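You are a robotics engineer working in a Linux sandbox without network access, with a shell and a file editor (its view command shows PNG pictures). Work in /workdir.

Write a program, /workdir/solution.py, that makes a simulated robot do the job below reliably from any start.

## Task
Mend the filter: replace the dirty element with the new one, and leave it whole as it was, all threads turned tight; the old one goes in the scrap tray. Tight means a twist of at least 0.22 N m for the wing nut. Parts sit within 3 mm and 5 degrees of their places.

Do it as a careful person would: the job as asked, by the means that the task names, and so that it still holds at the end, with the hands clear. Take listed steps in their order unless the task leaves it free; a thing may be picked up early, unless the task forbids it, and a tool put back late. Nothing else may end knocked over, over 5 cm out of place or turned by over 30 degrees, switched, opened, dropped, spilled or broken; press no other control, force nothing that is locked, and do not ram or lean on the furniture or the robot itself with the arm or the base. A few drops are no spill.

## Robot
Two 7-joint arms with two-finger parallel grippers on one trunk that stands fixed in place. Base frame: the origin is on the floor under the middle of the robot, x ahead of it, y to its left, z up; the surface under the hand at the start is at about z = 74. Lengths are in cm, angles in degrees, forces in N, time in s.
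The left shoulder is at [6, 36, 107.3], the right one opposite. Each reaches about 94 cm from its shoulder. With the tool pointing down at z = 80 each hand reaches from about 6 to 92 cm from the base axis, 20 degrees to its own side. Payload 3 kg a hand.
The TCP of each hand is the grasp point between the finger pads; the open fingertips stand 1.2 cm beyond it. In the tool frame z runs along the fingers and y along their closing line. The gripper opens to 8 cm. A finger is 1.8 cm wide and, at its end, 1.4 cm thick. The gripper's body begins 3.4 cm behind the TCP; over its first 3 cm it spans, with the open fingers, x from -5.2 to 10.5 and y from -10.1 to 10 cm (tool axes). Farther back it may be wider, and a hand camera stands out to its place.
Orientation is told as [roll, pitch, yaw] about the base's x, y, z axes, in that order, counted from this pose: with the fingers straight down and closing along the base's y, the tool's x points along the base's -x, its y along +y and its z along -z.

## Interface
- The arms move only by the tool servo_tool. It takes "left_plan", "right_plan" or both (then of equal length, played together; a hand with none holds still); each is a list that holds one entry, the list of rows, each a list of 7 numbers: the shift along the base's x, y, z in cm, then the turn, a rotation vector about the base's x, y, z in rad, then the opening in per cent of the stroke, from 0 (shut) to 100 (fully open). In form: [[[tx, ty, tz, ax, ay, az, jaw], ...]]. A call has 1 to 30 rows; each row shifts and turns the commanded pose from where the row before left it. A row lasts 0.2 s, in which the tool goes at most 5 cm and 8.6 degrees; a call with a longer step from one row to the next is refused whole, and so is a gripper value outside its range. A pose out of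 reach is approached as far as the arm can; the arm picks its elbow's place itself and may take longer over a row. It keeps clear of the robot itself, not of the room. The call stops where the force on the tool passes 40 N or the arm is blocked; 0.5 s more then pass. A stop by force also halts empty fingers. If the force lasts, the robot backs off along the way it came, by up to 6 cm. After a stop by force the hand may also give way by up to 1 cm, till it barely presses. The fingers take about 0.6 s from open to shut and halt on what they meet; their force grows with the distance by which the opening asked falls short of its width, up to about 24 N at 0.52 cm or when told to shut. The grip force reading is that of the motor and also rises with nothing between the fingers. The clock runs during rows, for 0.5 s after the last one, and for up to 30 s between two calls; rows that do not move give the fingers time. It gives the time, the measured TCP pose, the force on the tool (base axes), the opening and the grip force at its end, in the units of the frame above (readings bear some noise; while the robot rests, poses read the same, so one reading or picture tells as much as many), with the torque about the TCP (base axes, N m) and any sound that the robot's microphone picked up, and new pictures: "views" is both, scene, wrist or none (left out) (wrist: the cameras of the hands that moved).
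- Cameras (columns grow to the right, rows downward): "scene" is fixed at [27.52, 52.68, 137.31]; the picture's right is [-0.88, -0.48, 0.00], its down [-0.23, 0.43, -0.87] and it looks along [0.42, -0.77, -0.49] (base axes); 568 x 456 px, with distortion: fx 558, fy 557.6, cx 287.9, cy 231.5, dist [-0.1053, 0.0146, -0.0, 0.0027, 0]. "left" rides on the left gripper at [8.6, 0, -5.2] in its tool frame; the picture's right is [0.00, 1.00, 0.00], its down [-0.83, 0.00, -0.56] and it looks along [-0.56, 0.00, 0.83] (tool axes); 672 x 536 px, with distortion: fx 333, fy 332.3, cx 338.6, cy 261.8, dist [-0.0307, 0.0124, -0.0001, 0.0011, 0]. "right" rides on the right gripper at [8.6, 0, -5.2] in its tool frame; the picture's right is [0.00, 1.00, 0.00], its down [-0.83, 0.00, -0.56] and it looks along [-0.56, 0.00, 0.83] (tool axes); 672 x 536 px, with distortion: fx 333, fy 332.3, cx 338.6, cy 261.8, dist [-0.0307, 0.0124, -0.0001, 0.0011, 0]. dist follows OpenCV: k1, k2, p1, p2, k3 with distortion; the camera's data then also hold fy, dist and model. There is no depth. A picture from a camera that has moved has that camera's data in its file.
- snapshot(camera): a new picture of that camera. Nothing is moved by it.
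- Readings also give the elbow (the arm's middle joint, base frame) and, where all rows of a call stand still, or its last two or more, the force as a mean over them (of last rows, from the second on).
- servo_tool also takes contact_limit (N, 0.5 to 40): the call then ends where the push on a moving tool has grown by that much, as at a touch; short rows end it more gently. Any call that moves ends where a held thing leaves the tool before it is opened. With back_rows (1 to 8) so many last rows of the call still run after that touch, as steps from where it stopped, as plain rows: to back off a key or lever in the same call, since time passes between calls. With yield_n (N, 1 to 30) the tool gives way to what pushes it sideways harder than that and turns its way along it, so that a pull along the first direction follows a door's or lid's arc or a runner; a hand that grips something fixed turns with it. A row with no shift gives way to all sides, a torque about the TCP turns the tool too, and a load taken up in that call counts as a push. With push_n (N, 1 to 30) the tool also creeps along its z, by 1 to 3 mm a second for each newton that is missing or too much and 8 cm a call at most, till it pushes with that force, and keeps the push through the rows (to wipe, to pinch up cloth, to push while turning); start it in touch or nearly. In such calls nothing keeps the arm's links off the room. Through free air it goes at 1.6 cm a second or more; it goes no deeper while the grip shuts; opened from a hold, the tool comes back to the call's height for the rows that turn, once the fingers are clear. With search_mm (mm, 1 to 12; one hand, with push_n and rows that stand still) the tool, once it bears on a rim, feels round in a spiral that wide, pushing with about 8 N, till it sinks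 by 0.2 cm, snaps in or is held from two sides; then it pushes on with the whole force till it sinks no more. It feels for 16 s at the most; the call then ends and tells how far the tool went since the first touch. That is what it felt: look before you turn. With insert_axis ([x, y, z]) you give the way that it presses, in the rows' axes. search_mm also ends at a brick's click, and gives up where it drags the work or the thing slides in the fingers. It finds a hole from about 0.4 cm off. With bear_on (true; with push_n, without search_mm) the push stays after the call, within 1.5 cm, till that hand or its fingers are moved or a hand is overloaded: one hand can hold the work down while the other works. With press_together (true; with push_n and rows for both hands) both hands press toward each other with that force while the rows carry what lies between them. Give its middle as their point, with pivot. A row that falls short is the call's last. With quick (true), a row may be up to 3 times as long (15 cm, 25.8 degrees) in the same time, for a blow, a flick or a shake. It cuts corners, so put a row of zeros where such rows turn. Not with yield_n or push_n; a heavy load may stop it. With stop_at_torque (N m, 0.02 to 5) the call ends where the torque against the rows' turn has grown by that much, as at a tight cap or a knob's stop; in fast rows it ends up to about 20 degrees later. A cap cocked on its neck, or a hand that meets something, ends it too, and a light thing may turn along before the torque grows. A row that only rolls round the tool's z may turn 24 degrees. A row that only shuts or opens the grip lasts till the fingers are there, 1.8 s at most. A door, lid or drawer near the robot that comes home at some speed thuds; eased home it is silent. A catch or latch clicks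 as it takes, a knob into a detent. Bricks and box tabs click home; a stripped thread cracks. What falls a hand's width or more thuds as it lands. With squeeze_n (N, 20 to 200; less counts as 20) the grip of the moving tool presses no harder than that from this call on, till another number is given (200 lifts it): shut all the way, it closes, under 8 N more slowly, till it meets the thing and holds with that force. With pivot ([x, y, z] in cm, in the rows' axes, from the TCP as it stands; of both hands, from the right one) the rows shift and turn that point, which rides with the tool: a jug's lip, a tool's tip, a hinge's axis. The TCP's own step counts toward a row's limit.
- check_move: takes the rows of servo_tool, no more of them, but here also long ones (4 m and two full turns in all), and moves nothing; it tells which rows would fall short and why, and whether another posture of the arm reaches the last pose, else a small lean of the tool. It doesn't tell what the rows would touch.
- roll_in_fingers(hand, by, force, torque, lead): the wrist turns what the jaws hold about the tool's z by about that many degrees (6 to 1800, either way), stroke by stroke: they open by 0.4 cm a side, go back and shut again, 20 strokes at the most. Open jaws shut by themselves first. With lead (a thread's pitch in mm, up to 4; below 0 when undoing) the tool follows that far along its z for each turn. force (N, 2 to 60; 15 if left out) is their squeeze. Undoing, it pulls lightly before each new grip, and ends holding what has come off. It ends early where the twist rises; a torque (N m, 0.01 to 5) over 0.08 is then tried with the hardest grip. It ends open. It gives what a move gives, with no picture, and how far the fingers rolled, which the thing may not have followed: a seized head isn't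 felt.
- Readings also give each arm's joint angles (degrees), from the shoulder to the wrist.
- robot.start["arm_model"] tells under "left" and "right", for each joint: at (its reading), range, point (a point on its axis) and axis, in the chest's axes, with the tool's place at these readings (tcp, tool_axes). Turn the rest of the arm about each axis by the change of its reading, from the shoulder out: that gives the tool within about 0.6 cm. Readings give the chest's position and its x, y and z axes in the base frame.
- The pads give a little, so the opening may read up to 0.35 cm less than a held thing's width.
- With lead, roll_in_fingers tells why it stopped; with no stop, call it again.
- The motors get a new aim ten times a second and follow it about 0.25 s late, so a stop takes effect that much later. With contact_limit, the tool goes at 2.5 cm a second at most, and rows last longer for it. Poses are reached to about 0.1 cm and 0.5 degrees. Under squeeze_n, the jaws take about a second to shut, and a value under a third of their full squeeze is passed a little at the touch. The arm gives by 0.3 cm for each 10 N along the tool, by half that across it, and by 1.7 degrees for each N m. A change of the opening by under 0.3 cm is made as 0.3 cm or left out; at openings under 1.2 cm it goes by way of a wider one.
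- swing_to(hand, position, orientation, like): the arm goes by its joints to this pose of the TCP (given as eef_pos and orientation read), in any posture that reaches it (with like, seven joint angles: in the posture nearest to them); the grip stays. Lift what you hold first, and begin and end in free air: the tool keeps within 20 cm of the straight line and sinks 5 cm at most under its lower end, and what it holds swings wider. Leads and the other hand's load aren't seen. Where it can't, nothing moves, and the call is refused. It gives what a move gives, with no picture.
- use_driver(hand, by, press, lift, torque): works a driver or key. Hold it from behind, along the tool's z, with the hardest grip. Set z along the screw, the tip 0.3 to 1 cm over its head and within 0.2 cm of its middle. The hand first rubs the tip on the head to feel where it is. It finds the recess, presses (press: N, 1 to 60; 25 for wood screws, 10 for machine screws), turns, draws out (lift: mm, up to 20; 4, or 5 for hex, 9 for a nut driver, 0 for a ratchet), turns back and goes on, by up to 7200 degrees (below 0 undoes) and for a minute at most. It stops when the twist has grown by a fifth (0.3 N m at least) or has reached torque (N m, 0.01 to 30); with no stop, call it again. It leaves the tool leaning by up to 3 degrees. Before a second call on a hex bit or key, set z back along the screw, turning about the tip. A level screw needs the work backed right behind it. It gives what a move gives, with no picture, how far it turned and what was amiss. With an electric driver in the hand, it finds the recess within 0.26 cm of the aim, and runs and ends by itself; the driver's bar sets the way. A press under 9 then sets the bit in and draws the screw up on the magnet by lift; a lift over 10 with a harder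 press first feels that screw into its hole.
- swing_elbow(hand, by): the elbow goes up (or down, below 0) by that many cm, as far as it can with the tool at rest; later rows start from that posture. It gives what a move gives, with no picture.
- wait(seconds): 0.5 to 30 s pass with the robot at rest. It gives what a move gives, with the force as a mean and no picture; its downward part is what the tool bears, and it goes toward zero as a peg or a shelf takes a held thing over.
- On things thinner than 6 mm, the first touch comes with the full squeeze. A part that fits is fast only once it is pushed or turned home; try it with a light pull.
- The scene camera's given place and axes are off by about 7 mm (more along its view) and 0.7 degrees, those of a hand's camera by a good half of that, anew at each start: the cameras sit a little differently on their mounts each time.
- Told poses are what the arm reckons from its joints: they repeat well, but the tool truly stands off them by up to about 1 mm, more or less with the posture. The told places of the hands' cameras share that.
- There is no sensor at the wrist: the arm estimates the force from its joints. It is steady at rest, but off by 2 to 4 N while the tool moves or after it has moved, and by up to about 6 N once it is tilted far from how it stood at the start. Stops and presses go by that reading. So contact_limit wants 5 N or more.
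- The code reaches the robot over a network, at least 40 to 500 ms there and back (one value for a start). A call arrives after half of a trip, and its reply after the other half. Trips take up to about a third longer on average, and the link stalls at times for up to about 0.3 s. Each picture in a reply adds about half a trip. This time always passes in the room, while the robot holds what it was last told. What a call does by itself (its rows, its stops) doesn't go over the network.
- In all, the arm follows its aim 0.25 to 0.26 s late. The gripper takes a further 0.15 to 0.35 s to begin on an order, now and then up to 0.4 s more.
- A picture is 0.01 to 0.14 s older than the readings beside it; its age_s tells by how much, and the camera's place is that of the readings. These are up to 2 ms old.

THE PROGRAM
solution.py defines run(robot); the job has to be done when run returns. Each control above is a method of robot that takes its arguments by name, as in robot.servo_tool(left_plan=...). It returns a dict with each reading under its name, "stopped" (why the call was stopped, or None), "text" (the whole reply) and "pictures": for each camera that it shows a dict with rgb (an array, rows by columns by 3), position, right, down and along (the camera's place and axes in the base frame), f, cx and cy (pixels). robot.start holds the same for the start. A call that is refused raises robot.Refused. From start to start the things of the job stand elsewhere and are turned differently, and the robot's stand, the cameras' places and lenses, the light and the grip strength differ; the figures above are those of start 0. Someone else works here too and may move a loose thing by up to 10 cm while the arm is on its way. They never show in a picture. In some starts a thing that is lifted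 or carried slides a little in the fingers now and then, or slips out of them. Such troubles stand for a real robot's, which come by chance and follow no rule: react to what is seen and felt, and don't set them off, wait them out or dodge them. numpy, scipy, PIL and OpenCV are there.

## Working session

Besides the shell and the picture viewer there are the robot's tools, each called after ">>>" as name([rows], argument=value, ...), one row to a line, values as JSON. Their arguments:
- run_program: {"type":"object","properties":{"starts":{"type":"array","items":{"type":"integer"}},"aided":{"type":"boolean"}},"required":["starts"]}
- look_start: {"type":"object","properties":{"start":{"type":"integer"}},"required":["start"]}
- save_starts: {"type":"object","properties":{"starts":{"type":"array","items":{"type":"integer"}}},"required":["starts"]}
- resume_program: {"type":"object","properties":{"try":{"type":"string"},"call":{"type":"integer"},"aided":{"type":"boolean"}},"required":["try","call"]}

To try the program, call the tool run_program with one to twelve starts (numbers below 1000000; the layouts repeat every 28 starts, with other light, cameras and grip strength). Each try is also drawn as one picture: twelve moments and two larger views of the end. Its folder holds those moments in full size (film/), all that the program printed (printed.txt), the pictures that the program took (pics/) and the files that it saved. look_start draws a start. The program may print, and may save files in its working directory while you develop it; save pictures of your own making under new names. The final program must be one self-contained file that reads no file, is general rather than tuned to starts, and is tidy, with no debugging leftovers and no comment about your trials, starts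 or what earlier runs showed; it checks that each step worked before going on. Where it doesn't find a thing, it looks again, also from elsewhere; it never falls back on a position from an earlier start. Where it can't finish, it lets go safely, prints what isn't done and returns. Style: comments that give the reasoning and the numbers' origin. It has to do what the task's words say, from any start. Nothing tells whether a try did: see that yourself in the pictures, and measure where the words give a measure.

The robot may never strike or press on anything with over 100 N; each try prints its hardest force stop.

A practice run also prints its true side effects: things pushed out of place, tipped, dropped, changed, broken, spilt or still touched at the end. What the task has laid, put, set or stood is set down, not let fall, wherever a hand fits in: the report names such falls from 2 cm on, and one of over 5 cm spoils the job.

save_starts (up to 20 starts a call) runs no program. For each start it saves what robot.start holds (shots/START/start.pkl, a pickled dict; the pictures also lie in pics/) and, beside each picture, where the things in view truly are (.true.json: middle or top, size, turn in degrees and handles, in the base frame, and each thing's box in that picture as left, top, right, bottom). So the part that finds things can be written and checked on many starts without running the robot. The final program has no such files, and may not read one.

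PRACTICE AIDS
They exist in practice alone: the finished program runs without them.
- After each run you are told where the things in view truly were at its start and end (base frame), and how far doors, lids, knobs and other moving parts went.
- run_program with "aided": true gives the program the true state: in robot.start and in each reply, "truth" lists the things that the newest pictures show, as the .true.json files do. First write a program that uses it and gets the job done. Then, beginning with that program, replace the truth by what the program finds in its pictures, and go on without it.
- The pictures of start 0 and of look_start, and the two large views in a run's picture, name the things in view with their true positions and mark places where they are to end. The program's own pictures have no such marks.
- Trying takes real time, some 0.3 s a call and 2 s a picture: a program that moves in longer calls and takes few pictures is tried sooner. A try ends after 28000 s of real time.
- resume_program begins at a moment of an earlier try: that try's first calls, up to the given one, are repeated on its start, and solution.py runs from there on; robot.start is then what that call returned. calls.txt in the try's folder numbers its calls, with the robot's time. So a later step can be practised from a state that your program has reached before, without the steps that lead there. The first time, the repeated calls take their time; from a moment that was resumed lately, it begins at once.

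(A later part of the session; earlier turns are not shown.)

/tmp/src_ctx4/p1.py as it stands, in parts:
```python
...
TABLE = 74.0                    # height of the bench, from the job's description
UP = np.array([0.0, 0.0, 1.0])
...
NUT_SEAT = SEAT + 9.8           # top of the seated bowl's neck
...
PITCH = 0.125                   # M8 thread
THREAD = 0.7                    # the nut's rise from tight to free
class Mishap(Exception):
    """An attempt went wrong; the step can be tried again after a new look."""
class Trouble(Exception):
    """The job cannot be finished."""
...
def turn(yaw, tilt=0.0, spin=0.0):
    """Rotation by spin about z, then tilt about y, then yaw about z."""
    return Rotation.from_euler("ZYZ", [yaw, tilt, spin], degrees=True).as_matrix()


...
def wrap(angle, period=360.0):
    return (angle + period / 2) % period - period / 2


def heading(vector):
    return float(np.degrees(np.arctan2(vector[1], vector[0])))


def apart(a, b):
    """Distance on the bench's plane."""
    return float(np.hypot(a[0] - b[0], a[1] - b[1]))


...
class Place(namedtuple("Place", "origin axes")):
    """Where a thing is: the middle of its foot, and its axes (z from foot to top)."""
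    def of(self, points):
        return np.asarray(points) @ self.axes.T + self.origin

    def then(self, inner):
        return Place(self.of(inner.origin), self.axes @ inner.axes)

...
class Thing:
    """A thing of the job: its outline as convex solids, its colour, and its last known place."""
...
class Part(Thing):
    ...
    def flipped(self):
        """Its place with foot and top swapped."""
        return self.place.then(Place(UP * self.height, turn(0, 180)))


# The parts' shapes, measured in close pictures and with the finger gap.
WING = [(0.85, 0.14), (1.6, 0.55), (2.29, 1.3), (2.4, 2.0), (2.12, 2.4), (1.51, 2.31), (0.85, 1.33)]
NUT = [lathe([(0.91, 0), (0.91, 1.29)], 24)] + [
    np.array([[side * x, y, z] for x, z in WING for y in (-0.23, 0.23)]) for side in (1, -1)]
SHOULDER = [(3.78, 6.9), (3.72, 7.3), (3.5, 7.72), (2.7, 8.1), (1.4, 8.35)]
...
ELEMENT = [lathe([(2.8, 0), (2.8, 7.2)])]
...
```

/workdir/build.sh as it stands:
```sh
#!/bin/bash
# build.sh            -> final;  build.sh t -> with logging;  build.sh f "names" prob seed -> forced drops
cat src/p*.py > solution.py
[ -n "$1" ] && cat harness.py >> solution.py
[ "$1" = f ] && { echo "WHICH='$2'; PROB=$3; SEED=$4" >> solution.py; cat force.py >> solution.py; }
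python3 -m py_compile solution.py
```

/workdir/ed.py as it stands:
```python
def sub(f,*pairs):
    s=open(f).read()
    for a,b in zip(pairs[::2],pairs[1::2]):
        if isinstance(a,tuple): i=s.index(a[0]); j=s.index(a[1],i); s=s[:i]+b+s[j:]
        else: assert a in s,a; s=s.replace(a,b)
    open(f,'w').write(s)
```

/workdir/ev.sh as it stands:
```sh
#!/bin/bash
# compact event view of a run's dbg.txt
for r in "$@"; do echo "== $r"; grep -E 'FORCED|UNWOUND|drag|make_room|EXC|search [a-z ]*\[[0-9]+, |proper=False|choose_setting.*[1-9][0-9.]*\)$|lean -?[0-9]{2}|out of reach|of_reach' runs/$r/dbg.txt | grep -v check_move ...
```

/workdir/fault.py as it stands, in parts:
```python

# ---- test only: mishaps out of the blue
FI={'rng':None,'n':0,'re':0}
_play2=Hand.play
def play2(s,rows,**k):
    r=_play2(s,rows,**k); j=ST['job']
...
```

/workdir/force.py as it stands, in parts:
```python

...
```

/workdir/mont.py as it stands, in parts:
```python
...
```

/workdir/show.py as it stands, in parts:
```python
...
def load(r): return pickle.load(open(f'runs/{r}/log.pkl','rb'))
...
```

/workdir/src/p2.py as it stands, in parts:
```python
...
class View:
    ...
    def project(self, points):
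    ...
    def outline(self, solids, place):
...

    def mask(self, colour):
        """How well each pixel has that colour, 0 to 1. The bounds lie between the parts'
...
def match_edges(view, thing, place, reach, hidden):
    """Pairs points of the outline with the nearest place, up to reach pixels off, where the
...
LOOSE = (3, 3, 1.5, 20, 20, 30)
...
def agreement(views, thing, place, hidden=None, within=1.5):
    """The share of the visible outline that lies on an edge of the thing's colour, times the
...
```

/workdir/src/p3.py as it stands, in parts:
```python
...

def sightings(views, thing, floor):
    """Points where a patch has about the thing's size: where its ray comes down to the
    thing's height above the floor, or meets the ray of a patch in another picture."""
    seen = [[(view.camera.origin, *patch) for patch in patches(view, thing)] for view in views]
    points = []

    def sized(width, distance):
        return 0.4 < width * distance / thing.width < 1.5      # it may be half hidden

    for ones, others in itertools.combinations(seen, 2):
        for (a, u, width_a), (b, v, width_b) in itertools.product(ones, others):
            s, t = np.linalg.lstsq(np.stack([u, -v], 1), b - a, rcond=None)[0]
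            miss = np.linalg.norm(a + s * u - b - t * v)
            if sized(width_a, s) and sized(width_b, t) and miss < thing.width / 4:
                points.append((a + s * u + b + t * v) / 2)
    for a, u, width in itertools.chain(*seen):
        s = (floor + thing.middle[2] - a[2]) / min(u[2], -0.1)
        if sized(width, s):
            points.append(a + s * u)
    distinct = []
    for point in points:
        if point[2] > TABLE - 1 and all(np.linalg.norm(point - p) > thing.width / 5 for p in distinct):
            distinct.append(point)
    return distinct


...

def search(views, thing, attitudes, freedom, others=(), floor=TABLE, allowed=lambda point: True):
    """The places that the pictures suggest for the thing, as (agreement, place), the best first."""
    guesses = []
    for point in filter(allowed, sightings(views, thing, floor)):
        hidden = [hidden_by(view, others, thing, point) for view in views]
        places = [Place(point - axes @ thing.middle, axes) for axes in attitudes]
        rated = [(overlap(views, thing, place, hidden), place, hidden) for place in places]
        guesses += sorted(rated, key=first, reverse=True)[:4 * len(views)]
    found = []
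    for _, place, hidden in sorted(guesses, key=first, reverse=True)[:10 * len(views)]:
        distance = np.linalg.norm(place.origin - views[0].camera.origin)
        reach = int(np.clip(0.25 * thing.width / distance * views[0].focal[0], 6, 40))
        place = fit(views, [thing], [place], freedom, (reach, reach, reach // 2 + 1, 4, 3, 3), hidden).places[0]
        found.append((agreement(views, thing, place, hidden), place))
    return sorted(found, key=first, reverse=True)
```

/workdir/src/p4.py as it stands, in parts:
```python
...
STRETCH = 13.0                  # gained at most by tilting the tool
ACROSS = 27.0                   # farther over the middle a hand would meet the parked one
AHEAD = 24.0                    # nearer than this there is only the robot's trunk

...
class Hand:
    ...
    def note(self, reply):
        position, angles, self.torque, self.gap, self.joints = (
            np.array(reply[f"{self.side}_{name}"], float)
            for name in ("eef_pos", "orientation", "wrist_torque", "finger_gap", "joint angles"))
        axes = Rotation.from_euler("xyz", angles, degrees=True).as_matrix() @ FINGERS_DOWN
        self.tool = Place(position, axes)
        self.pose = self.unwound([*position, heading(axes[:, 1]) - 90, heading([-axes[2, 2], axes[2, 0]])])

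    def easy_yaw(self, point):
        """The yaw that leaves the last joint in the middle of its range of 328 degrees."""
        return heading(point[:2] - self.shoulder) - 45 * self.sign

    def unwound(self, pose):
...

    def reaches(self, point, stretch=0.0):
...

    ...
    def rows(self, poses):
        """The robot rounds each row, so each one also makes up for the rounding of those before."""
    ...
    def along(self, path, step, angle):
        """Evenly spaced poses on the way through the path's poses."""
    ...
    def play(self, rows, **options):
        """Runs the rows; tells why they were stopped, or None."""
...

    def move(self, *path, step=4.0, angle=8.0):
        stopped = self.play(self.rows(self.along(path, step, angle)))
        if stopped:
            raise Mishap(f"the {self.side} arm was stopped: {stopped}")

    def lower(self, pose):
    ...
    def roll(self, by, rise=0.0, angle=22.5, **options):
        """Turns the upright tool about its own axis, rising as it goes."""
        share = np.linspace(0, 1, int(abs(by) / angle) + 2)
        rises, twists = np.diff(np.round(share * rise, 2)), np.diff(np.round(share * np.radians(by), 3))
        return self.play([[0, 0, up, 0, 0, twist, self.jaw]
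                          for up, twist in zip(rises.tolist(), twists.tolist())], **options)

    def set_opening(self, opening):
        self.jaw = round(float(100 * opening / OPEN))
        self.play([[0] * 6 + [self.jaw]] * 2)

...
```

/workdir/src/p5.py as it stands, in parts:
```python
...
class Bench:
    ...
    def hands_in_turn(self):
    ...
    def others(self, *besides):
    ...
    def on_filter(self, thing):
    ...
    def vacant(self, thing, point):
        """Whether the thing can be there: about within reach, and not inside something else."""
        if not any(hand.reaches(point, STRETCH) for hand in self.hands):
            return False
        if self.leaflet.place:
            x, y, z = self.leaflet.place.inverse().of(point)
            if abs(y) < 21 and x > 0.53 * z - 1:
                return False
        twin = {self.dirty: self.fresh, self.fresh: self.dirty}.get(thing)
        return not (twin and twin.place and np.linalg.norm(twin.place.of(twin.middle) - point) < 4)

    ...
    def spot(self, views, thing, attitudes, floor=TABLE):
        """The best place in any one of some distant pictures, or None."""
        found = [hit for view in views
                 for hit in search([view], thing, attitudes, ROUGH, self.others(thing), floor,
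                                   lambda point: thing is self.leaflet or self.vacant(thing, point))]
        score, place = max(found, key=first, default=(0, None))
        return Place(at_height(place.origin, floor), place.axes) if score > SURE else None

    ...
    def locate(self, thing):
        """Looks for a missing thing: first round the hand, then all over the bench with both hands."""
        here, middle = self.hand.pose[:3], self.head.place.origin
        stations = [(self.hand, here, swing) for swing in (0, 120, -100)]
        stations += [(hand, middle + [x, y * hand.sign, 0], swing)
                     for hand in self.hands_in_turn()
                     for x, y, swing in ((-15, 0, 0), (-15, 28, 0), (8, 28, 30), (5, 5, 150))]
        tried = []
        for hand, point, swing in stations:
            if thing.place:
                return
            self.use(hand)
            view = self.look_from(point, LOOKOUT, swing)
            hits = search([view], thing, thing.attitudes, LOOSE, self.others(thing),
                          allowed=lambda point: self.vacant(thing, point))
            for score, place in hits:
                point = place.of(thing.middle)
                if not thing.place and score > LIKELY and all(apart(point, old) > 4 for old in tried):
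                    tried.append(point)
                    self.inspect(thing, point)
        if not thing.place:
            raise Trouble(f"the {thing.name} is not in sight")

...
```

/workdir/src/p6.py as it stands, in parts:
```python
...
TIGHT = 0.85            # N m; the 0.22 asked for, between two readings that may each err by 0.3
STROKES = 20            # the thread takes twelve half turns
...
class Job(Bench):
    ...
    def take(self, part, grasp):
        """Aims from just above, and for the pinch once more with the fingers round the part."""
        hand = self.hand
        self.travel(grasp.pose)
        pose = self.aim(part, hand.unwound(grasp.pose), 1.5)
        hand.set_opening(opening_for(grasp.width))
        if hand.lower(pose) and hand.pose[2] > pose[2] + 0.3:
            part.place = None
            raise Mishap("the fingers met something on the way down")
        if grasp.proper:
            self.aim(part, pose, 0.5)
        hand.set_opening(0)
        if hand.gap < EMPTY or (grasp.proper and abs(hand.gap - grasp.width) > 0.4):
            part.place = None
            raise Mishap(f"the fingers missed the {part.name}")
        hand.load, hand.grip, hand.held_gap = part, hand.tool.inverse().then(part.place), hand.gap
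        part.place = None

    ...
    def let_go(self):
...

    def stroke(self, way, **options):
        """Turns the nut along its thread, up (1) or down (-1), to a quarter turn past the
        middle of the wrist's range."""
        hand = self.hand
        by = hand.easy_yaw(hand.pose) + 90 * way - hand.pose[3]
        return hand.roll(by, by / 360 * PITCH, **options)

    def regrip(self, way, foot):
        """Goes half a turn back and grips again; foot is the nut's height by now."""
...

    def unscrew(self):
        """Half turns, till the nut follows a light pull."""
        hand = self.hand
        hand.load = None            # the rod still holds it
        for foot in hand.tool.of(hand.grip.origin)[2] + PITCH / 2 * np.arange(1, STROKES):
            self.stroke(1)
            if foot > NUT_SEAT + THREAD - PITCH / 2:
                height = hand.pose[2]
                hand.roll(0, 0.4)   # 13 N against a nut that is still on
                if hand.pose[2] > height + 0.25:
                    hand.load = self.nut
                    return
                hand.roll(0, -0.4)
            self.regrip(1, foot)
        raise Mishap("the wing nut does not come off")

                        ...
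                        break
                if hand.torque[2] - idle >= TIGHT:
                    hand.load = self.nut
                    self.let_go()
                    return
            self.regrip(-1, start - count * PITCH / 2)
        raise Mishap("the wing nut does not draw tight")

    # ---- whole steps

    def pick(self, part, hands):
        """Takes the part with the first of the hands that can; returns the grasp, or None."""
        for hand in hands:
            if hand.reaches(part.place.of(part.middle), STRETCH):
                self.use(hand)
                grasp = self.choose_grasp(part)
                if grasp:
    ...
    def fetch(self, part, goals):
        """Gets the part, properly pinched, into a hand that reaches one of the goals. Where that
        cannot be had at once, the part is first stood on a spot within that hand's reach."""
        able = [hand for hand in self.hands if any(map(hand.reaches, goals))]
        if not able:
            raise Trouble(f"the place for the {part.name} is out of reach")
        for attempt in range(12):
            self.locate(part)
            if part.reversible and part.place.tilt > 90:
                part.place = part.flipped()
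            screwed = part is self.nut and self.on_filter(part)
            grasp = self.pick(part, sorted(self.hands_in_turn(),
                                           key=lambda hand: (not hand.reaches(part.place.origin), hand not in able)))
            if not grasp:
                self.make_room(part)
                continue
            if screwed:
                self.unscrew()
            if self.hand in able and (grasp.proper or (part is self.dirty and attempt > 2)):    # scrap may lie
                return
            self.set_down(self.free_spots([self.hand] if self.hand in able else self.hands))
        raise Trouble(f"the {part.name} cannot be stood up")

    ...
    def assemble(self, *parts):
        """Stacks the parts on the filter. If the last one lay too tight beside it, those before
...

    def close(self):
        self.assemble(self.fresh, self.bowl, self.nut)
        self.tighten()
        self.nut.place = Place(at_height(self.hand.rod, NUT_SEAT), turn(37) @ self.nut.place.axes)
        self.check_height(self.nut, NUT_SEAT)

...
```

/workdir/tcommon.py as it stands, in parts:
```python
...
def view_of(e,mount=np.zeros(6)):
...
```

```bash
cd /workdir && cat > /tmp/e.py <<'EOF'
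from ed import sub
sub('src/p3.py',
'def sightings(views, thing, floor):','def sightings(views, thing, floors):',
"thing's height above the floor, or meets","thing's height above a floor, or meets",
'''    for a, u, width in itertools.chain(*seen):
''','''    for (a, u, width), floor in itertools.product(itertools.chain(*seen), floors):
''',
'others=(), floor=TABLE, allowed=lambda point: True):','others, floors, allowed):',
'sightings(views, thing, floor)):','sightings(views, thing, floors)):')
sub('src/p4.py',
'''        self.pose = self.unwound([*position, heading(axes[:, 1]) - 90, heading([-axes[2, 2], axes[2, 0]])])
''','''        about = self.easy_yaw(position) + (self.joints[6] - WRIST_MIDDLE) * self.sign   # tells the whole turns
        yaw = about + wrap(heading(axes[:, 1]) - 90 - about)
        self.pose = np.array([*position, yaw, heading([-axes[2, 2], axes[2, 0]])])
''',
'''        """The yaw that leaves the last joint in the middle of its range of 328 degrees."""
        return heading(point[:2] - self.shoulder) - 45 * self.sign
''','''        """The yaw that leaves the last joint in the middle of its range."""
        return heading(point[:2] - self.shoulder) + WRIST_MIDDLE * self.sign
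''',
'''AHEAD = 24.0 ''','''WRIST_MIDDLE = -45.0            # the last joint's range is -209 to 119
AHEAD = 24.0 ''')
sub('src/p5.py',
'self.others(thing), floor,','self.others(thing), [floor],',
'''            hits = search([view], thing, thing.attitudes, LOOSE, self.others(thing),
                          allowed=lambda point: self.vacant(thing, point))
''','''            hits = search([view], thing, thing.attitudes, LOOSE, self.others(thing), [TABLE, NUT_SEAT],
                          lambda point: self.vacant(thing, point))
''',
'''self.others(thing),
                                   allowed=lambda near''','''self.others(thing), [TABLE],
                                   lambda near''',
'''        """Whether the thing can be there: about within reach, and not inside something else."""
        if not any(hand.reaches(point, STRETCH) for hand in self.hands):
            return False
''','''        """Whether the thing can be there: about within reach, not in mid-air, and not inside something else."""
        if not any(hand.reaches(point, STRETCH) for hand in self.hands):
            return False
        if self.head.place and point[2] > NUT_SEAT and apart(point, self.head.place.origin) > 5:
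            return False
''')
sub('src/p4.py',
'''    def move(self, *path, step=4.0, angle=8.0):
        stopped = self.play(self.rows(self.along(path, step, angle)))
        if stopped:
            raise Mishap(f"the {self.side} arm was stopped: {stopped}")
''','''    def move(self, *path, step=4.0):
        stopped = self.play(self.rows(self.along(path, step, 8.0)))
        if stopped:
            raise Mishap(f"the {self.side} arm was stopped: {stopped}")
''',
('''        """Turns the upright tool about its own axis, rising as it goes."""''','''    def set_opening'''),
'''        """Turns the upright tool about its own axis, rising as it goes; tells whether a twist ended it."""
        share = np.linspace(0, 1, int(abs(by) / angle) + 2)
        rises, twists = np.diff(np.round(share * rise, 2)), np.diff(np.round(share * np.radians(by), 3))
        stopped = self.play([[0, 0, up, 0, 0, twist, self.jaw]
                             for up, twist in zip(rises.tolist(), twists.tolist())], **options)
        if stopped and "torque" not in stopped:
            raise Mishap(f"the {self.side} wrist was stopped: {stopped}")
        return bool(stopped)

''')
sub('src/p6.py',
('''    def unscrew(self):''','''    # ---- whole steps'''),
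'''    def comes_off(self):
        """Whether the nut follows a lift of 4 mm, which pulls with 13 N on one that is still on."""
        hand, height = self.hand, self.hand.pose[2]
        hand.roll(0, 0.4)
        if hand.pose[2] > height + 0.25:
            return True
        hand.roll(0, -0.4)
        return False

    def unscrew(self):
        """Half turns, with a light pull after each of the last ones, till the nut comes off."""
        hand = self.hand
        hand.load = None            # the rod still holds it
        start = hand.tool.of(hand.grip.origin)[2]
        for count in range(STROKES):
            foot = start + count * PITCH / 2
            if foot > NUT_SEAT + THREAD - PITCH and self.comes_off():
                hand.load = self.nut
                return
            if count:
                self.regrip(1, foot)
            if self.stroke(1, stop_at_torque=2 * TIGHT):
                break
        raise Mishap("the wing nut does not come off")

    def tighten(self):
        """Screws the nut down the rod till the wrist feels the twist."""
        start, caught = self.nut.place.origin[2], self.nut_caught()
        if not self.pick(self.nut, [hand for hand in self.hands_in_turn() if hand.reaches(self.head.place.origin)]):
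            raise Trouble("no hand can get at the wing nut")
        hand = self.hand
        hand.load = None
        for count in range(1, STROKES):
            idle = hand.torque[2]
            if count <= 2 and not caught:
                self.stroke(-1, push_n=5)
            elif self.stroke(-1, angle=12, stop_at_torque=TIGHT / 2):
                # The hub slips in the pads till the wings bear on the fingers; from there
                # each small step adds 0.15 N m.
                while hand.torque[2] - idle < TIGHT and hand.pose[3] > hand.easy_yaw(hand.pose) - 145:
                    hand.roll(-5)
                if hand.torque[2] - idle >= TIGHT:
                    hand.load = self.nut
                    self.let_go()
                    return
            self.regrip(-1, start - count * PITCH / 2)
        raise Mishap("the wing nut does not draw tight")

''',
'''    def close(self):
        self.assemble(self.fresh, self.bowl, self.nut)
''','''    def close(self):
        if not self.nut_caught():
            self.assemble(self.fresh, self.bowl, self.nut)
''',
'''    def stroke(self, way''','''    def nut_caught(self):
        return self.on_filter(self.nut) and self.nut.place.origin[2] < NUT_SEAT + THREAD / 2

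    def stroke(self, way''')
EOF
PYTHONPATH=. python3 /tmp/e.py && grep -n "angle=" src/*.py; python3 - <<'EOF'
import re
t=open('/workdir/runs/024_start1/calls.txt').read()
print([l[:200] for l in t.split('\n') if 'torque' in l][-2:])
EOF
grep -n "stopped" harness.py lib*.py e*.py | head -5
```

```text
src/p4.py:152:    def roll(self, by, rise=0.0, angle=22.5, **options):
src/p6.py:295:            elif self.stroke(-1, angle=12, stop_at_torque=TIGHT / 2):
[]
lib0.py:15:        extra={k[:30]:str(v)[:70] for k,v in extra.items() if not k.startswith('stopped in')}
lib0.py:30:        if r['stopped']: s.sync()
lib1.py:31:            if r['stopped']: break
lib1.py:33:        if r['stopped']: s.sync()
e5.py:8:        if k in(0,1,5) or r['stopped']: print(truth(robot.snapshot(camera='left'),'wing nut'))
```

```bash
cd /workdir && ./build.sh t && echo "FSEED=1; FMAX=6; FP=0.04" >> solution.py && cat fault.py >> solution.py && sed -i 's/^TXT_X//' solution.py && cat >> solution.py <<'EOF'
_print=print
def print(*a,**k):
    if a and a[0]=='Trying again: test.': return
    _print(*a,**k)
EOF
```

```text
(no output)
```

>>> run_program(starts=[0,5,6,12,14,15,17,18,22,23], aided=true)

```text
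start 0: the program ran to its end; ended at 691 s after 448 calls; force stops 0; side effects: none; picture: runs/027_start0/film.png
truly, at the start (base frame, cm): new element middle [73.6, 8.5, 77.6], turned 89.0 degrees; filter bowl middle [72.0, -10.0, 83.3], turned -90.0 degrees; wing nut middle [72.0, -10.0, 89.4], turned -90.0 degrees; scrap tray top [67.0, -33.0, 74.4], turned -90.0 degrees; scrap tray middle [67.0, -33.0, 75.7], turned -90.0 degrees
truly, at the end (base frame, cm): new element middle [72.0, -10.0, 82.0], turned 67.0 degrees; filter bowl middle [72.0, -10.0, 83.3], turned -92.0 degrees; wing nut middle [72.0, -10.0, 89.4], turned -137.0 degrees; dirty element middle [67.0, -32.9, 78.0], turned -109.0 degrees; scrap tray top [67.0, -33.0, 74.4], turned -90.0 degrees
t 691.4 pics 81 j3 43.0 cpu 14

start 5: the program ran to its end; ended at 650 s after 394 calls; force stops 0; side effects: none; picture: runs/027_start5/film.png
truly, at the start (base frame, cm): new element middle [41.0, 16.1, 77.6], turned -155.0 degrees; filter bowl middle [57.0, 10.0, 83.3], turned -90.0 degrees; wing nut middle [57.0, 10.0, 89.4], turned -90.0 degrees; scrap tray top [52.0, -13.0, 74.4], turned -90.0 degrees; scrap tray middle [52.0, -13.0, 75.7], turned -90.0 degrees
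truly, at the end (base frame, cm): filter bowl middle [57.0, 10.0, 83.3], turned -88.0 degrees; wing nut middle [57.0, 10.0, 89.4], turned -115.0 degrees; dirty element middle [51.9, -13.0, 78.0], turned -107.0 degrees; scrap tray top [52.0, -13.0, 74.4], turned -90.0 degrees
t 649.6 pics 75 j3 125.2 cpu 16

start 6: the program ran to its end; ended at 813 s after 556 calls; force stops 0; side effects: none; picture: runs/027_start6/film.png
truly, at the start (base frame, cm): new element middle [55.9, 10.8, 77.6], turned -108.0 degrees; filter bowl middle [57.0, -5.0, 83.3], turned -90.0 degrees; wing nut middle [57.0, -5.0, 89.4], turned -90.0 degrees; scrap tray top [52.0, -28.0, 74.4], turned -90.0 degrees; scrap tray middle [52.0, -28.0, 75.7], turned -90.0 degrees; leaflet middle [78.3, 3.3, 87.3], turned -75.0 degrees
truly, at the end (base frame, cm): new element middle [57.0, -4.9, 82.0], turned -117.0 degrees; filter bowl middle [57.0, -5.0, 83.3], turned -92.0 degrees; wing nut middle [57.0, -5.0, 89.4], turned 48.0 degrees; dirty element middle [52.1, -28.0, 78.0], turned -115.0 degrees; scrap tray top [52.0, -28.0, 74.4], turned -90.0 degrees
Trying again: the bowl slipped.
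Trying again: the dirty element slipped.
Trying again: the bowl slipped.
Trying again: the wing nut slipped.
Trying again: the wing nut slipped.
t 813.2 pics 119 j3 63.3 cpu 28

start 12: the program ran to its end; ended at 975 s after 584 calls; force stops 0; side effects: none; picture: runs/027_start12/film.png
truly, at the start (base frame, cm): new element middle [45.2, 17.9, 77.6], turned 47.0 degrees; filter bowl middle [57.0, -5.0, 83.3], turned -90.0 degrees; wing nut middle [57.0, -5.0, 89.4], turned -90.0 degrees; scrap tray top [52.0, -28.0, 74.4], turned -90.0 degrees; scrap tray middle [52.0, -28.0, 75.7], turned -90.0 degrees
truly, at the end (base frame, cm): new element middle [57.0, -5.0, 82.0], turned -6.0 degrees; filter bowl middle [57.1, -5.0, 83.3], turned -77.0 degrees; wing nut middle [57.0, -5.0, 89.4], turned -128.0 degrees; dirty element middle [52.1, -28.0, 78.0], turned -104.0 degrees; scrap tray top [52.0, -28.0, 74.4], turned -90.0 degrees
Trying again: the new element slipped.
Trying again: the new element slipped.
Trying again: the new element is not where it was.
t 974.9 pics 111 j3 135.0 cpu 30

start 14: the program ran to its end; ended at 661 s after 424 calls; force stops 0; side effects: none; picture: runs/027_start14/film.png
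truly, at the start (base frame, cm): new element middle [64.9, 22.0, 77.6], turned -15.0 degrees; filter bowl middle [72.0, 5.0, 83.3], turned -90.0 degrees; wing nut middle [72.0, 5.0, 89.4], turned -90.0 degrees; scrap tray top [67.0, -18.0, 74.4], turned -90.0 degrees; scrap tray middle [67.0, -18.0, 75.7], turned -90.0 degrees
truly, at the end (base frame, cm): filter bowl middle [72.0, 5.1, 83.3], turned -77.0 degrees; wing nut middle [72.0, 5.0, 89.4], turned -98.0 degrees; dirty element middle [67.1, -18.0, 78.0], turned -126.0 degrees; scrap tray top [67.0, -18.0, 74.4], turned -90.0 degrees
t 660.6 pics 73 j3 36.0 cpu 14

start 15: the program ran to its end; ended at 790 s after 467 calls; force stops 0; side effects: none; picture: runs/027_start15/film.png
truly, at the start (base frame, cm): new element middle [54.2, 18.3, 77.6], turned 111.0 degrees; filter bowl middle [62.0, 0.0, 83.3], turned -90.0 degrees; wing nut middle [62.0, 0.0, 89.4], turned -90.0 degrees; scrap tray top [57.0, -23.0, 74.4], turned -90.0 degrees; scrap tray middle [57.0, -23.0, 75.7], turned -90.0 degrees
truly, at the end (base frame, cm): new element middle [62.0, 0.0, 82.0], turned 98.0 degrees; filter bowl middle [62.0, 0.0, 83.3], turned -88.0 degrees; wing nut middle [62.0, 0.0, 89.4], turned -136.0 degrees; dirty element middle [57.1, -23.0, 78.0], turned -111.0 degrees; scrap tray top [57.0, -23.0, 74.4], turned -90.0 degrees
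Trying again: the new element is not where it was.
t 789.9 pics 91 j3 126.0 cpu 20

start 17: the program ran to its end; ended at 636 s after 312 calls; force stops 0; side effects: none; picture: runs/027_start17/film.png
truly, at the start (base frame, cm): new element middle [58.6, 25.5, 77.6], turned -168.0 degrees; filter bowl middle [62.0, 0.0, 83.3], turned -90.0 degrees; wing nut middle [62.0, 0.0, 89.4], turned -90.0 degrees; scrap tray top [57.0, -23.0, 74.4], turned -90.0 degrees; scrap tray middle [57.0, -23.0, 75.7], turned -90.0 degrees
truly, at the end (base frame, cm): new element middle [62.1, 0.0, 82.0], turned 161.0 degrees; filter bowl middle [62.0, 0.0, 83.3], turned -91.0 degrees; wing nut middle [62.0, 0.0, 89.4], turned -132.0 degrees; dirty element middle [57.1, -23.0, 78.0], turned -104.0 degrees; scrap tray top [57.0, -23.0, 74.4], turned -90.0 degrees
t 636.1 pics 49 j3 40.8 cpu 11

start 18: the program ran to its end; ended at 786 s after 413 calls; force stops 0; side effects: none; picture: runs/027_start18/film.png
truly, at the start (base frame, cm): new element middle [41.1, 15.5, 77.6], turned 84.0 degrees; filter bowl middle [57.0, 5.0, 83.3], turned -90.0 degrees; wing nut middle [57.0, 5.0, 89.4], turned -90.0 degrees; scrap tray top [52.0, -18.0, 74.4], turned -90.0 degrees; scrap tray middle [52.0, -18.0, 75.7], turned -90.0 degrees
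truly, at the end (base frame, cm): filter bowl middle [57.1, 5.0, 83.3], turned -87.0 degrees; dirty element middle [51.9, -17.9, 78.0], turned -107.0 degrees; scrap tray top [52.0, -18.0, 74.4], turned -90.0 degrees
Trying again: the wing nut slipped.
Trying again: the new element is not where it was.
t 785.4 pics 80 j3 125.5 cpu 21

start 22: the program ran to its end; ended at 534 s after 314 calls; force stops 0; side effects: none; picture: runs/027_start22/film.png
truly, at the start (base frame, cm): new element middle [55.8, 32.7, 77.6], turned -172.0 degrees; filter bowl middle [67.0, 5.0, 83.3], turned -90.0 degrees; wing nut middle [67.0, 5.0, 89.4], turned -90.0 degrees; scrap tray top [62.0, -18.0, 74.4], turned -90.0 degrees; scrap tray middle [62.0, -18.0, 75.7], turned -90.0 degrees
truly, at the end (base frame, cm): new element middle [67.0, 5.0, 82.0], turned 163.0 degrees; filter bowl middle [67.0, 5.0, 83.3], turned -89.0 degrees; wing nut middle [67.0, 5.0, 89.4], turned -124.0 degrees; dirty element middle [62.1, -17.9, 78.0], turned -104.0 degrees; scrap tray top [62.0, -18.0, 74.4], turned -90.0 degrees
t 533.4 pics 51 j3 56.7 cpu 10

start 23: the program ran to its end; ended at 738 s after 403 calls; force stops 0; side effects: none; picture: runs/027_start23/film.png
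truly, at the start (base frame, cm): new element middle [58.7, 26.4, 77.6], turned -63.0 degrees; filter bowl middle [62.0, 10.0, 83.3], turned -90.0 degrees; wing nut middle [62.0, 10.0, 89.4], turned -90.0 degrees; scrap tray top [57.0, -13.0, 74.4], turned -90.0 degrees; scrap tray middle [57.0, -13.0, 75.7], turned -90.0 degrees
truly, at the end (base frame, cm): filter bowl middle [62.0, 10.1, 83.3], turned -89.0 degrees; dirty element middle [57.1, -13.0, 78.0], turned -96.0 degrees; scrap tray top [57.0, -13.0, 74.4], turned -90.0 degrees
Trying again: the dirty element slipped.
t 738.3 pics 73 j3 122.3 cpu 19
```

```bash
cd /workdir && grep -h "FORCED fault" runs/027_*/dbg.txt | sed -E "s/.*fault //; s/[][']//g" | sort | uniq -c | sort -k2 | cut -c1-110; for s in 0 5 6 12 14 15 17 18 22 23; do grep -E "roll -5" runs/027_start$s/dbg.txt | tail -1 | sed -E 's/ +/ /g; s/.*Tz/Tz/' | tr '\n' ' '; grep "confirm wing nut" runs/027_start$s/dbg.txt | tail -1 | sed -E 's/ +/ /g' | cut -c1-150; done; ./ev.sh 027_start12 | grep -v "fault\| test " | cut -c1-150
```

```text
      3 assemble, fetch, pick, take, aim, move
      2 assemble, fetch, pick, take, lower
      1 assemble, fetch, pick, take, set_opening
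      4 assemble, fetch, pick, take, travel, move
      1 assemble, fetch, pick, use, park, travel, move
      1 assemble, set_aside, set_down, travel, move
      1 assemble, thread_on, let_go, move
      1 assemble, thread_on, let_go, set_opening
      2 assemble, thread_on, lower
      1 assemble, thread_on, move
      1 close, assemble, thread_on, travel, move
      1 close, tighten, regrip, roll, roll
      1 review, take_stock, look_from, travel, move
      1 scrap, fetch, pick, take, aim, move
      1 scrap, fetch, pick, take, lower
      1 scrap, fetch, pick, take, travel, move
      1 scrap, fetch, set_down, travel, move
      1 scrap, set_down, travel, move
      2 set_aside, fetch, pick, take, aim, move
      2 set_aside, fetch, pick, take, set_opening
      2 set_aside, fetch, pick, take, travel, move
      1 set_aside, fetch, unscrew, regrip, roll, roll
      6 set_aside, fetch, unscrew, regrip, set_opening
      1 set_aside, fetch, unscrew, stroke, roll, roll
      2 set_aside, set_down, let_go, set_opening
      1 set_aside, set_down, lower
      2 set_aside, set_down, travel, move
      2 take_stock, locate, inspect, look_from, travel, move
      8 take_stock, look_from, travel, move
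Tz 1.03 1.85  683.7 #442 >confirm wing nut pic 78 ag 0.74 [ 72.02 -10.07 88.16] tilt 0.2 hx 43 hz 150 ERR [ 0.01 -0.06 -0.04] true tilt 0 yaw -137.0
Tz 1.03 1.82  639.7 #389 >confirm wing nut pic 72 ag 0.62 [57.04 10.02 88.17] tilt 0.3 hx 65 hz -25 ERR [ 0.05 0.01 -0.03] true tilt 0 yaw -115.0
Tz 1.2 1.87  806.7 #550 >confirm wing nut pic 116 ag 0.76 [57. -4.98 88.21] tilt 0.1 hx -132 hz 132 ERR [0. 0.02 0.01] true tilt 0 yaw 48.0
Tz 1.03 1.83  966.1 #578 >confirm wing nut pic 108 ag 0.77 [56.92 -5.01 88.19] tilt 0.3 hx 52 hz 43 ERR [-0.07 -0.01 -0.02] true tilt 0 yaw -128.0
Tz 1.02 1.85  650.6 #419 >confirm wing nut pic 70 ag 0.76 [72.03 5.03 88.19] tilt 0.5 hx 82 hz -168 ERR [ 0.02 0.03 -0.02] true tilt 0 yaw -98.0
Tz 1.27 1.82  780.0 #461 >confirm wing nut pic 88 ag 0.78 [61.99 0.05 88.21] tilt 0.2 hx -137 hz 92 ERR [-0.01 0.06 0.01] true tilt 0 yaw -136.0
Tz 1.13 1.83  626.4 #307 >confirm wing nut pic 47 ag 0.75 [62.02 0.02 88.21] tilt 0.3 hx 48 hz 118 ERR [0.01 0.02 0. ] true tilt 0 yaw -132.0
Tz 0.86 1.83  774.9 #408 >confirm wing nut pic 77 ag 0.82 [56.95 5. 88.15] tilt 0.2 hx -96 hz -102 ERR [-0.05 -0. -0.05] true tilt 0 yaw -96.0
Tz 0.92 1.83  524.7 #308 >confirm wing nut pic 48 ag 0.78 [67.05 4.98 88.23] tilt 0.4 hx 56 hz 124 ERR [ 0.04 -0.01 0.03] true tilt 0 yaw -124.0
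Tz 1.09 1.81  728.0 #398 >confirm wing nut pic 70 ag 0.81 [61.9 9.96 88.2 ] tilt 0.1 hx 83 hz -86 ERR [-0.1 -0.04 0. ] true tilt 0 yaw -96.0
== 027_start12
#74 search nut [13, 14, 15] [0.7] [56.9 -5.0 88.6] tilt 0.6 hz 77 T 0 yaw 165.0
#208 EXC thread_on the new slipped pic 38 ag 0.6 [55.7 -2.9 98.6 78.8 -0.2 ] 2.6
#234 search new [43, 44, 45] [0.7] [43.5 -4.2 76.8] tilt 89.7 hz 124 T 90 yaw -146.0
#248 take new ([ 42.5, -2.7, 77.3, 123.8, -30. ]), width=5.6
#258 >choose_setting (array([44.9, 10.9, 74. ]), 65.3, 90)
#281 search new [52, 53, 54] [0.6] [47.1 14.5 77.0] tilt 90.6 hz -115 T 90 yaw 155.0
#282 take new ([ 44.8 , 9.7 , 76.9, 64.8, -30. ]), width=5.6
#293 >choose_setting (array([44.9, 10.9, 74. ]), 65.3, 90)
#312 search new [58, 59, 60] [0.7] [43.5 8.0 76.8] tilt 90.1 hz 66 T 90 yaw 156.0
#315 >unwind UNWOUND [ -9.6 -28.1 -20.9 140.7 -10.5 66.4 -24. ]
#316 take new ([ 44.2, 9.7 , 76.8, 65.8, -30. ]), width=5.6
#325 EXC set_down the new slipped pic 61 ag 0.7 [ 45.0 10.9 81.1 125.6 7.2 ] 0.6
#338 search new [63, 64, 65] [0.8] [43.6 13.8 76.8 ] tilt 90.0 hz -67 T 90 yaw -158.0
#348 take new ([ 44.3, 12.2, 76.8 , 112.6, 55. ]), width=5.6
#358 >choose_setting (array([44.9, 10.9, 74. ]), 155.3, 90)
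#377 search new [73, 74, 75] [0.7] [41.9 12.4 76.7 ] tilt 89.3 hz -24 T 90 yaw -114.0
#378 take new ([ 43.6, 11.6, 76.7, -24.1, -30. ]), width=5.6
#389 >choose_setting (array([44.9, 10.9, 74. ]), 65.3, 90)
#408 search new [79, 80, 81] [0.7] [43.5 7.9 76.7] tilt 90.4 hz 65 T 90 yaw -25.0
#411 >unwind UNWOUND [ -9.8 -28.3 -20.6 140.8 -10.6 66.3 -23.9]
#412 take new ([ 44.2, 9.5, 76.7, 65.0, -30. ]), width=5.6
#432 EXC confirm the new gone pic 85 ag 0.0 [45.0 10.9 82.9 98.3 -0.1 ] 8.0
#447 search new [87, 88, 89] [0.9] [38.2 11.1 73.9] tilt 0.2 hz 53 T 0 yaw 24.0
```

```bash
cd /workdir && sed -n '/#234 /,/#447 /p' runs/027_start12/dbg.txt | grep -vE "search new element \[[0-9]+\]|confirm (wing|bowl|dirty|scrap)|inspect" | sed -E 's/ +/ /g; s/Grasp\(pose=array//' | cut -c1-190
```

```text
 369.4 #234 search new element [43, 44, 45] [0.71 0.71 0.71 0.71 0.71] [43.58 -4.22 76.85] tilt 89.7 hx -146 hz 124 ERR [-0.13 -0.03 0.95] true tilt 90 yaw -146.0
 398.8 #243 FORCED fault ['take_stock', 'look_from', 'travel', 'move']
 404.9 #246 fetch new element
 407.6 #248 take new element ([ 42.58, -2.72, 77.33, 123.86, -30. ]), width=5.6, proper=False)
 413.4 #250 >confirm new element pic 49 ag 0.30 [43.61 -4.2 76.85] tilt 89.7 hx -149 hz 122 ERR [0.03 0.06 0.95] true tilt 90 yaw -146.0
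 420.2 #253 >lower free [ 42.71 -2.58 77.36 121.65 -29.9 ] over aim 0.03 F [-0.8 -2. -1.8]
 422.1 #254 >take right gap 5.64 [ 42.71 -2.59 77.37 121.15 -29.9 ] F [-1.2 -1.5 -0.9]
 422.1 #254 set_down
 422.1 #258 >choose_setting (array([44.92, 10.99, 74. ]), 65.36647925208908, 90)
 431.6 #263 >lower touch [ 44.35 9.69 77.32 65.3 -29.7 ] over aim 0.81 F [-2.2 -0.9 -0.8]
 479.5 #281 search new element [52, 53, 54] [0.66 0.66 0.66 0.66 0.66] [47.1 14.59 77.05] tilt 90.6 hx -25 hz -115 ERR [-0.03 0.13 0.68] true tilt 90 yaw 155.0
 479.5 #282 take new element ([ 44.8 , 9.7 , 76.99, 64.85, -30. ]), width=5.6, proper=False)
 487.3 #285 >confirm new element pic 55 ag 0.38 [43.64 7.71 76.97] tilt 89.4 hx 147 hz 57 ERR [-0. -0.47 0.68] true tilt 90 yaw 155.0
 492.7 #288 >lower free [ 44.6 9.24 77.11 56.9 -29.7 ] over aim 0.12 F [-0.5 -1.3 -0.6]
 494.7 #289 >take right gap 5.56 [ 44.61 9.2 77.1 56.95 -29.9 ] F [-1.6 -1. -3.4]
 494.7 #289 set_down
 494.7 #293 >choose_setting (array([44.92, 10.99, 74. ]), 65.36647925208908, 90)
 500.2 #298 >lower touch [ 44.28 9.55 76.99 65.3 -29.6 ] over aim 0.88 F [-1.6 -0.3 -1.1]
 519.4 #312 search new element [58, 59, 60] [0.74 0.74 0.74 0.74 0.74] [43.55 8.06 76.82] tilt 90.1 hx 156 hz 66 ERR [-0.08 -0.06 0.6 ] true tilt 90 yaw 156.0
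 532.3 #315 >unwind UNWOUND [ -9.6 -28.1 -20.9 140.7 -10.5 66.4 -24. ]
 532.3 #316 take new element ([ 44.29, 9.7 , 76.81, 65.81, -30. ]), width=5.6, proper=False)
 538.7 #318 >confirm new element pic 61 ag 0.78 [46.47 14.53 76.8 ] tilt 89.9 hx -24 hz -114 ERR [-0.12 -0.15 0.6 ] true tilt 90 yaw 156.0
 543.9 #321 >lower free [ 44.27 9.6 76.76 65.35 -30. ] over aim -0.05 F [-2.2 -1. -1.2]
 545.8 #322 >take right gap 5.59 [ 44.28 9.6 76.76 65.35 -30. ] F [-2.4 -1. -1.1]
 545.8 #322 set_down
 545.8 #323 >choose_setting (array([44.92, 10.99, 74. ]), 125.36647925208908, 0)
 550.2 #325 !! servo_tool stopped in row 13 (right hand): the held thing left the tool; the commanded pose is now the measured one
 550.2 #325 EXC set_down the new element slipped pic 61 ag 0.78 [ 45.02 10.95 81.11 125.69 7.2 ] 0.6
 550.2 #325 recover
 570.7 #338 search new element [63, 64, 65] [0.85 0.85 0.85 0.85 0.85] [43.62 13.87 76.8 ] tilt 90.0 hx 23 hz -67 ERR [-0.09 -0.05 0.5 ] true tilt 90 yaw -158.0
 583.2 #347 fetch new element
 583.2 #348 take new element ([ 44.32, 12.21, 76.8 , 112.67, 55. ]), width=5.6, proper=False)
 589.5 #350 >confirm new element pic 70 ag 0.94 [43.56 13.95 76.8 ] tilt 90.0 hx 23 hz -67 ERR [-0.16 0.02 0.5 ] true tilt 90 yaw -158.0
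 594.5 #353 >lower free [ 44.29 12.35 76.84 112.74 55. ] over aim 0.04 F [-1. -0.3 -1.4]
 596.4 #354 >take right gap 5.59 [ 44.28 12.35 76.83 112.65 55. ] F [-0.7 -0.5 -1.7]
 596.4 #354 set_down
 596.4 #358 >choose_setting (array([44.92, 10.99, 74. ]), 155.36647925208908, 90)
 605.5 #363 >lower touch [ 43.53 11.73 76.85 155.15 54.8 ] over aim 0.82 F [-2.3 -1.3 -0.7]
 627.6 #377 search new element [73, 74, 75] [0.79 0.79 0.79 0.79 0.79] [41.98 12.41 76.7 ] tilt 89.3 hx 66 hz -24 ERR [-0.03 -0.07 0.5 ] true tilt 90 yaw -114.0
 627.6 #378 take new element ([ 43.62, 11.67, 76.72, -24.14, -30. ]), width=5.6, proper=False)
 637.9 #382 >confirm new element pic 76 ag 0.48 [41.96 12.36 76.7 ] tilt 89.3 hx 70 hz -20 ERR [0.05 0.14 0.5 ] true tilt 90 yaw -114.0
 643.0 #385 >lower free [ 43.71 11.79 76.72 -19.55 -30. ] over aim 0.00 F [-0.5 -2. -1.4]
 645.0 #386 >take right gap 5.59 [ 43.69 11.74 76.7 -19.55 -30. ] F [-1.8 -0.6 -1.9]
 645.0 #386 set_down
 645.0 #389 >choose_setting (array([44.92, 10.99, 74. ]), 65.36647925208908, 90)
 654.1 #394 >lower touch [ 44.34 9.65 76.63 65.55 -29.5 ] over aim 0.65 F [-1. -1.5 0.8]
 673.5 #408 search new element [79, 80, 81] [0.76 0.76 0.76 0.75 0.75] [43.54 7.96 76.77] tilt 90.4 hx 155 hz 65 ERR [-0.05 -0.07 0.51] true tilt 90 yaw -25.0
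 686.4 #411 >unwind UNWOUND [ -9.8 -28.3 -20.6 140.8 -10.6 66.3 -23.9]
 686.4 #412 take new element ([ 44.29, 9.59, 76.75, 65.09, -30. ]), width=5.6, proper=False)
 692.8 #414 >confirm new element pic 82 ag 0.81 [46.54 14.4 76.71] tilt 89.6 hx -25 hz -115 ERR [-0.1 -0.16 0.51] true tilt 90 yaw -25.0
 697.9 #417 >lower free [ 44.24 9.49 76.75 65.05 -29.7 ] over aim -0.00 F [-3.1 0. -0.6]
 700.0 #418 >take right gap 5.59 [ 44.24 9.49 76.76 65.05 -29.7 ] F [-3. 0. -0.5]
 700.0 #418 set_down
 700.0 #419 >choose_setting (array([44.92, 10.99, 74. ]), 125.36647925208908, 0)
 708.8 #424 >lower touch [ 44.95 11.02 79.46 125.43 59.9 ] over aim 0.83 F [-2.4 0.3 -1.1]
 712.5 #428 >confirm new element pic 84 ag 0.85 [44.98 10.95 74. ] tilt 0.0 hx 53 hz -144 ERR [-0.02 -0.05 0. ] true tilt 0 yaw 24.0
 712.5 #429 take new element ([44.98, 10.95, 81.75, 98.19, 0. ]), width=5.6, proper=True)
 717.5 #432 EXC confirm the new element is not where it was pic 85 ag 0.00 [45.03 10.96 82.95 98.3 -0.1 ] 8.0
 717.5 #432 recover
 738.2 #447 search new element [87, 88, 89] [0.93 0.93 0.93 0.93 0.55] [38.24 11.1 73.99] tilt 0.2 hx 1 hz 53 ERR [-0.05 -0.08 -0.02] true tilt 0 yaw 24.0
```

```bash
cd /workdir && cat > /tmp/e.py <<'EOF'
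from ed import sub
sub('src/p6.py',
'''        hand.load, hand.grip, hand.held_gap = part''','''        part.choose_top(-hand.tool.axes[:, 2])
        hand.load, hand.grip, hand.held_gap = part''',
'''            if part.reversible and part.place.tilt > 90:
                part.place = part.flipped()
''','''            part.choose_top(UP)
''')
sub('src/p1.py',
'''        return self.place.then(Place(UP * self.height, turn(0, 180)))
''','''        return self.place.then(Place(UP * self.height, turn(0, 180)))

    def choose_top(self, way):
        """Where both ends are alike, the one that points that way counts as the top."""
        if self.reversible and self.place.axes[:, 2] @ way < 0:
            self.place = self.flipped()
''')
EOF
PYTHONPATH=. python3 /tmp/e.py && ./build.sh && python3 show.py 3 0.7 027_start12:49,61,70,76,82,84
```

```text
(no output)
```

View /workdir/v/a.png

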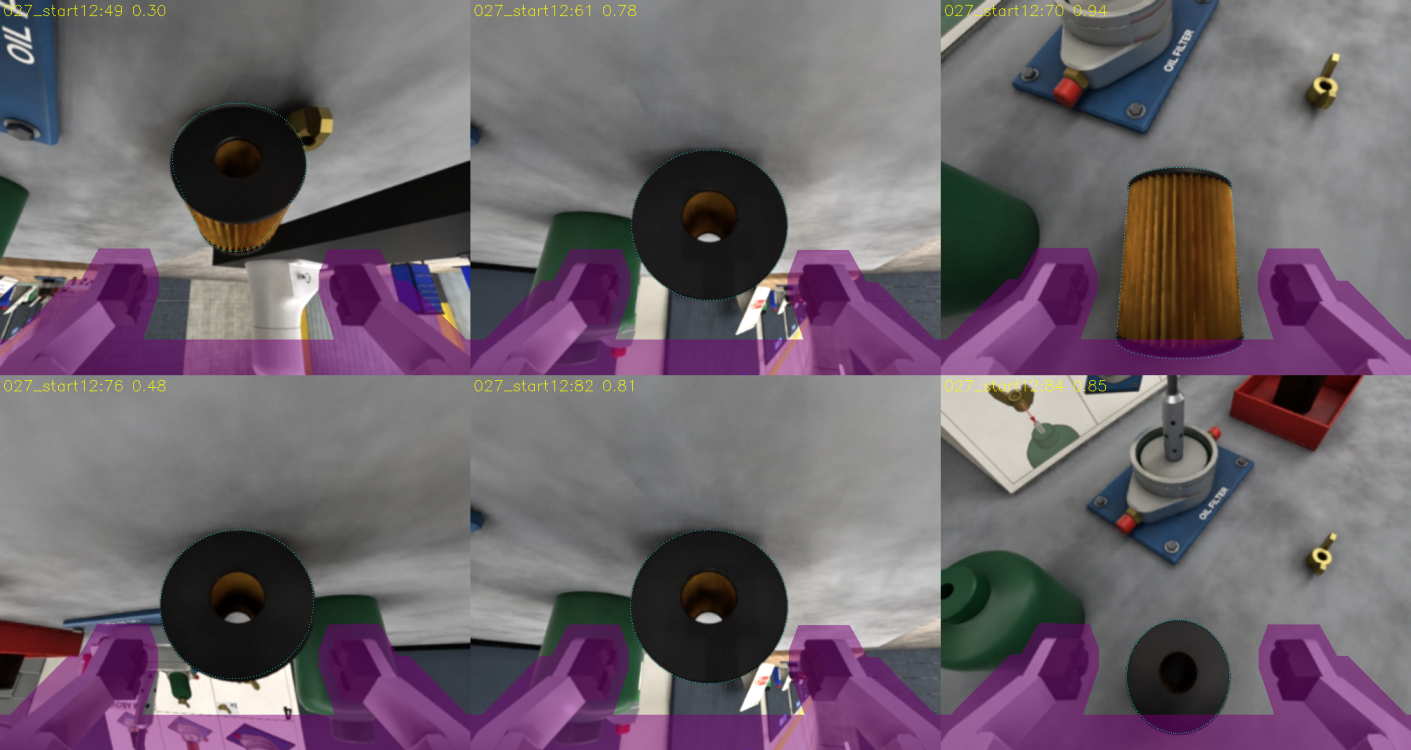

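```bash
cd /workdir && cat tcommon.py && cat > /tmp/t.py <<'EOF'
from tcommon import *
L=pickle.load(open('runs/027_start12/log.pkl','rb'))
th=Thing('new element','fresh',ELEMENT); ims=[]
for n in (49,55,61,76):
    e=L[n]; v=view_of(e,e['mount']); p=Place(*e['fits'][-1][1])
    ins=v.outline(th.solids,p)>v.blind
    pts,nr,found,w=match_edges(v,th,p,4,v.blind); off=((v.project(p.of(pts))-found)*nr).sum(1)
    print(n,e['fits'][-1][2],agreement([v],th,p),v.mask('fresh')[ins].mean(),w.mean(),np.abs(off).mean())
    ims.append((v.mask('fresh')*255).astype(np.uint8)[::2,::2])
cv2.imwrite('v/a.png',np.hstack(ims))
EOF
PYTHONPATH=. python3 /tmp/t.py
```

```text
import pickle,glob,json,time,sys
for f in sorted(glob.glob('src/p*.py')): exec(compile(open(f).read(),f,'exec'))
from mont import mont
np.set_printoptions(precision=2,suppress=True,linewidth=160)
FLIP=np.diag([-1.,1,-1])
def tool_of(p,o): return Place(np.array(p,float),Rotation.from_euler('xyz',o,degrees=True).as_matrix()@FLIP)
def view_of(e,mount=np.zeros(6)):
    pic=dict(e['pic']); pic['rgb']=cv2.imdecode(pic['rgb'],1)
    return View(pic,mount,tool_of(e['p'],e['o']) if e['cam']!='scene' else None,float(e['gap']))
def tr(e,n):
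    for t in e['truth'] or []:
        if t['name']==n and 'centre' in t: return t
def tplace(t): return Place(np.array([*t['centre'][:2],t['foot_top_z'][0]]),turn(t['yaw']))
def draw(v,items,crop=None,size=None):
    im=np.clip(v.rgb*128,0,255).astype(np.uint8)[...,::-1].copy(); im[v.blind>0]=im[v.blind>0]//2+np.array([60,0,60],np.uint8)
    o=np.zeros(2); s=1
    if crop is not None:
        px=np.concatenate([v.project(p.of(t.corners)) for t,p in items]); c=(px.min(0)+px.max(0))/2; r=(px.max(0)-px.min(0)).max()/2*crop
        o=c-r; s=size/(2*r); im=cv2.warpAffine(im,np.array([[s,0,-o[0]*s],[0,s,-o[1]*s]]),(size,size),flags=cv2.INTER_CUBIC)
    for t,p in items:
        P,N=rim_points(v,t,p)
        for q in (v.project(p.of(P))-o)*s: cv2.circle(im,tuple(int(x) for x in np.round(np.clip(q,-3000,3000))),1 if s>1.5 else 0,(255,255,0),-1)
    return imTraceback (most recent call last):
  File "/tmp/t.py", line 1, in <module>
    from tcommon import *
  File "/workdir/tcommon.py", line 2, in <module>
    for f in sorted(glob.glob('src/p*.py')): exec(compile(open(f).read(),f,'exec'))
                                             ~~~~^^^^^^^^^^^^^^^^^^^^^^^^^^^^^^^^^^
  File "src/p1.py", line 16, in <module>
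    import cv2
ModuleNotFoundError: No module named 'cv2'
```

```bash
cd /workdir && cp /tmp/t.py t_y.py && python3 t_y.py
```

```text
49 0.2966608060309671 0.27655631145803855 0.9914702 0.5847767 2.804139386475044
55 0.3818658582837351 0.3818658582837351 0.92791885 0.62880075 2.340864263194121
61 0.7833586217018618 0.7833586217018618 0.9784551 0.86202306 0.7734465827198577
76 0.47992278001976374 0.47992278001976374 0.9853323 0.9005396 2.298227416979606
```

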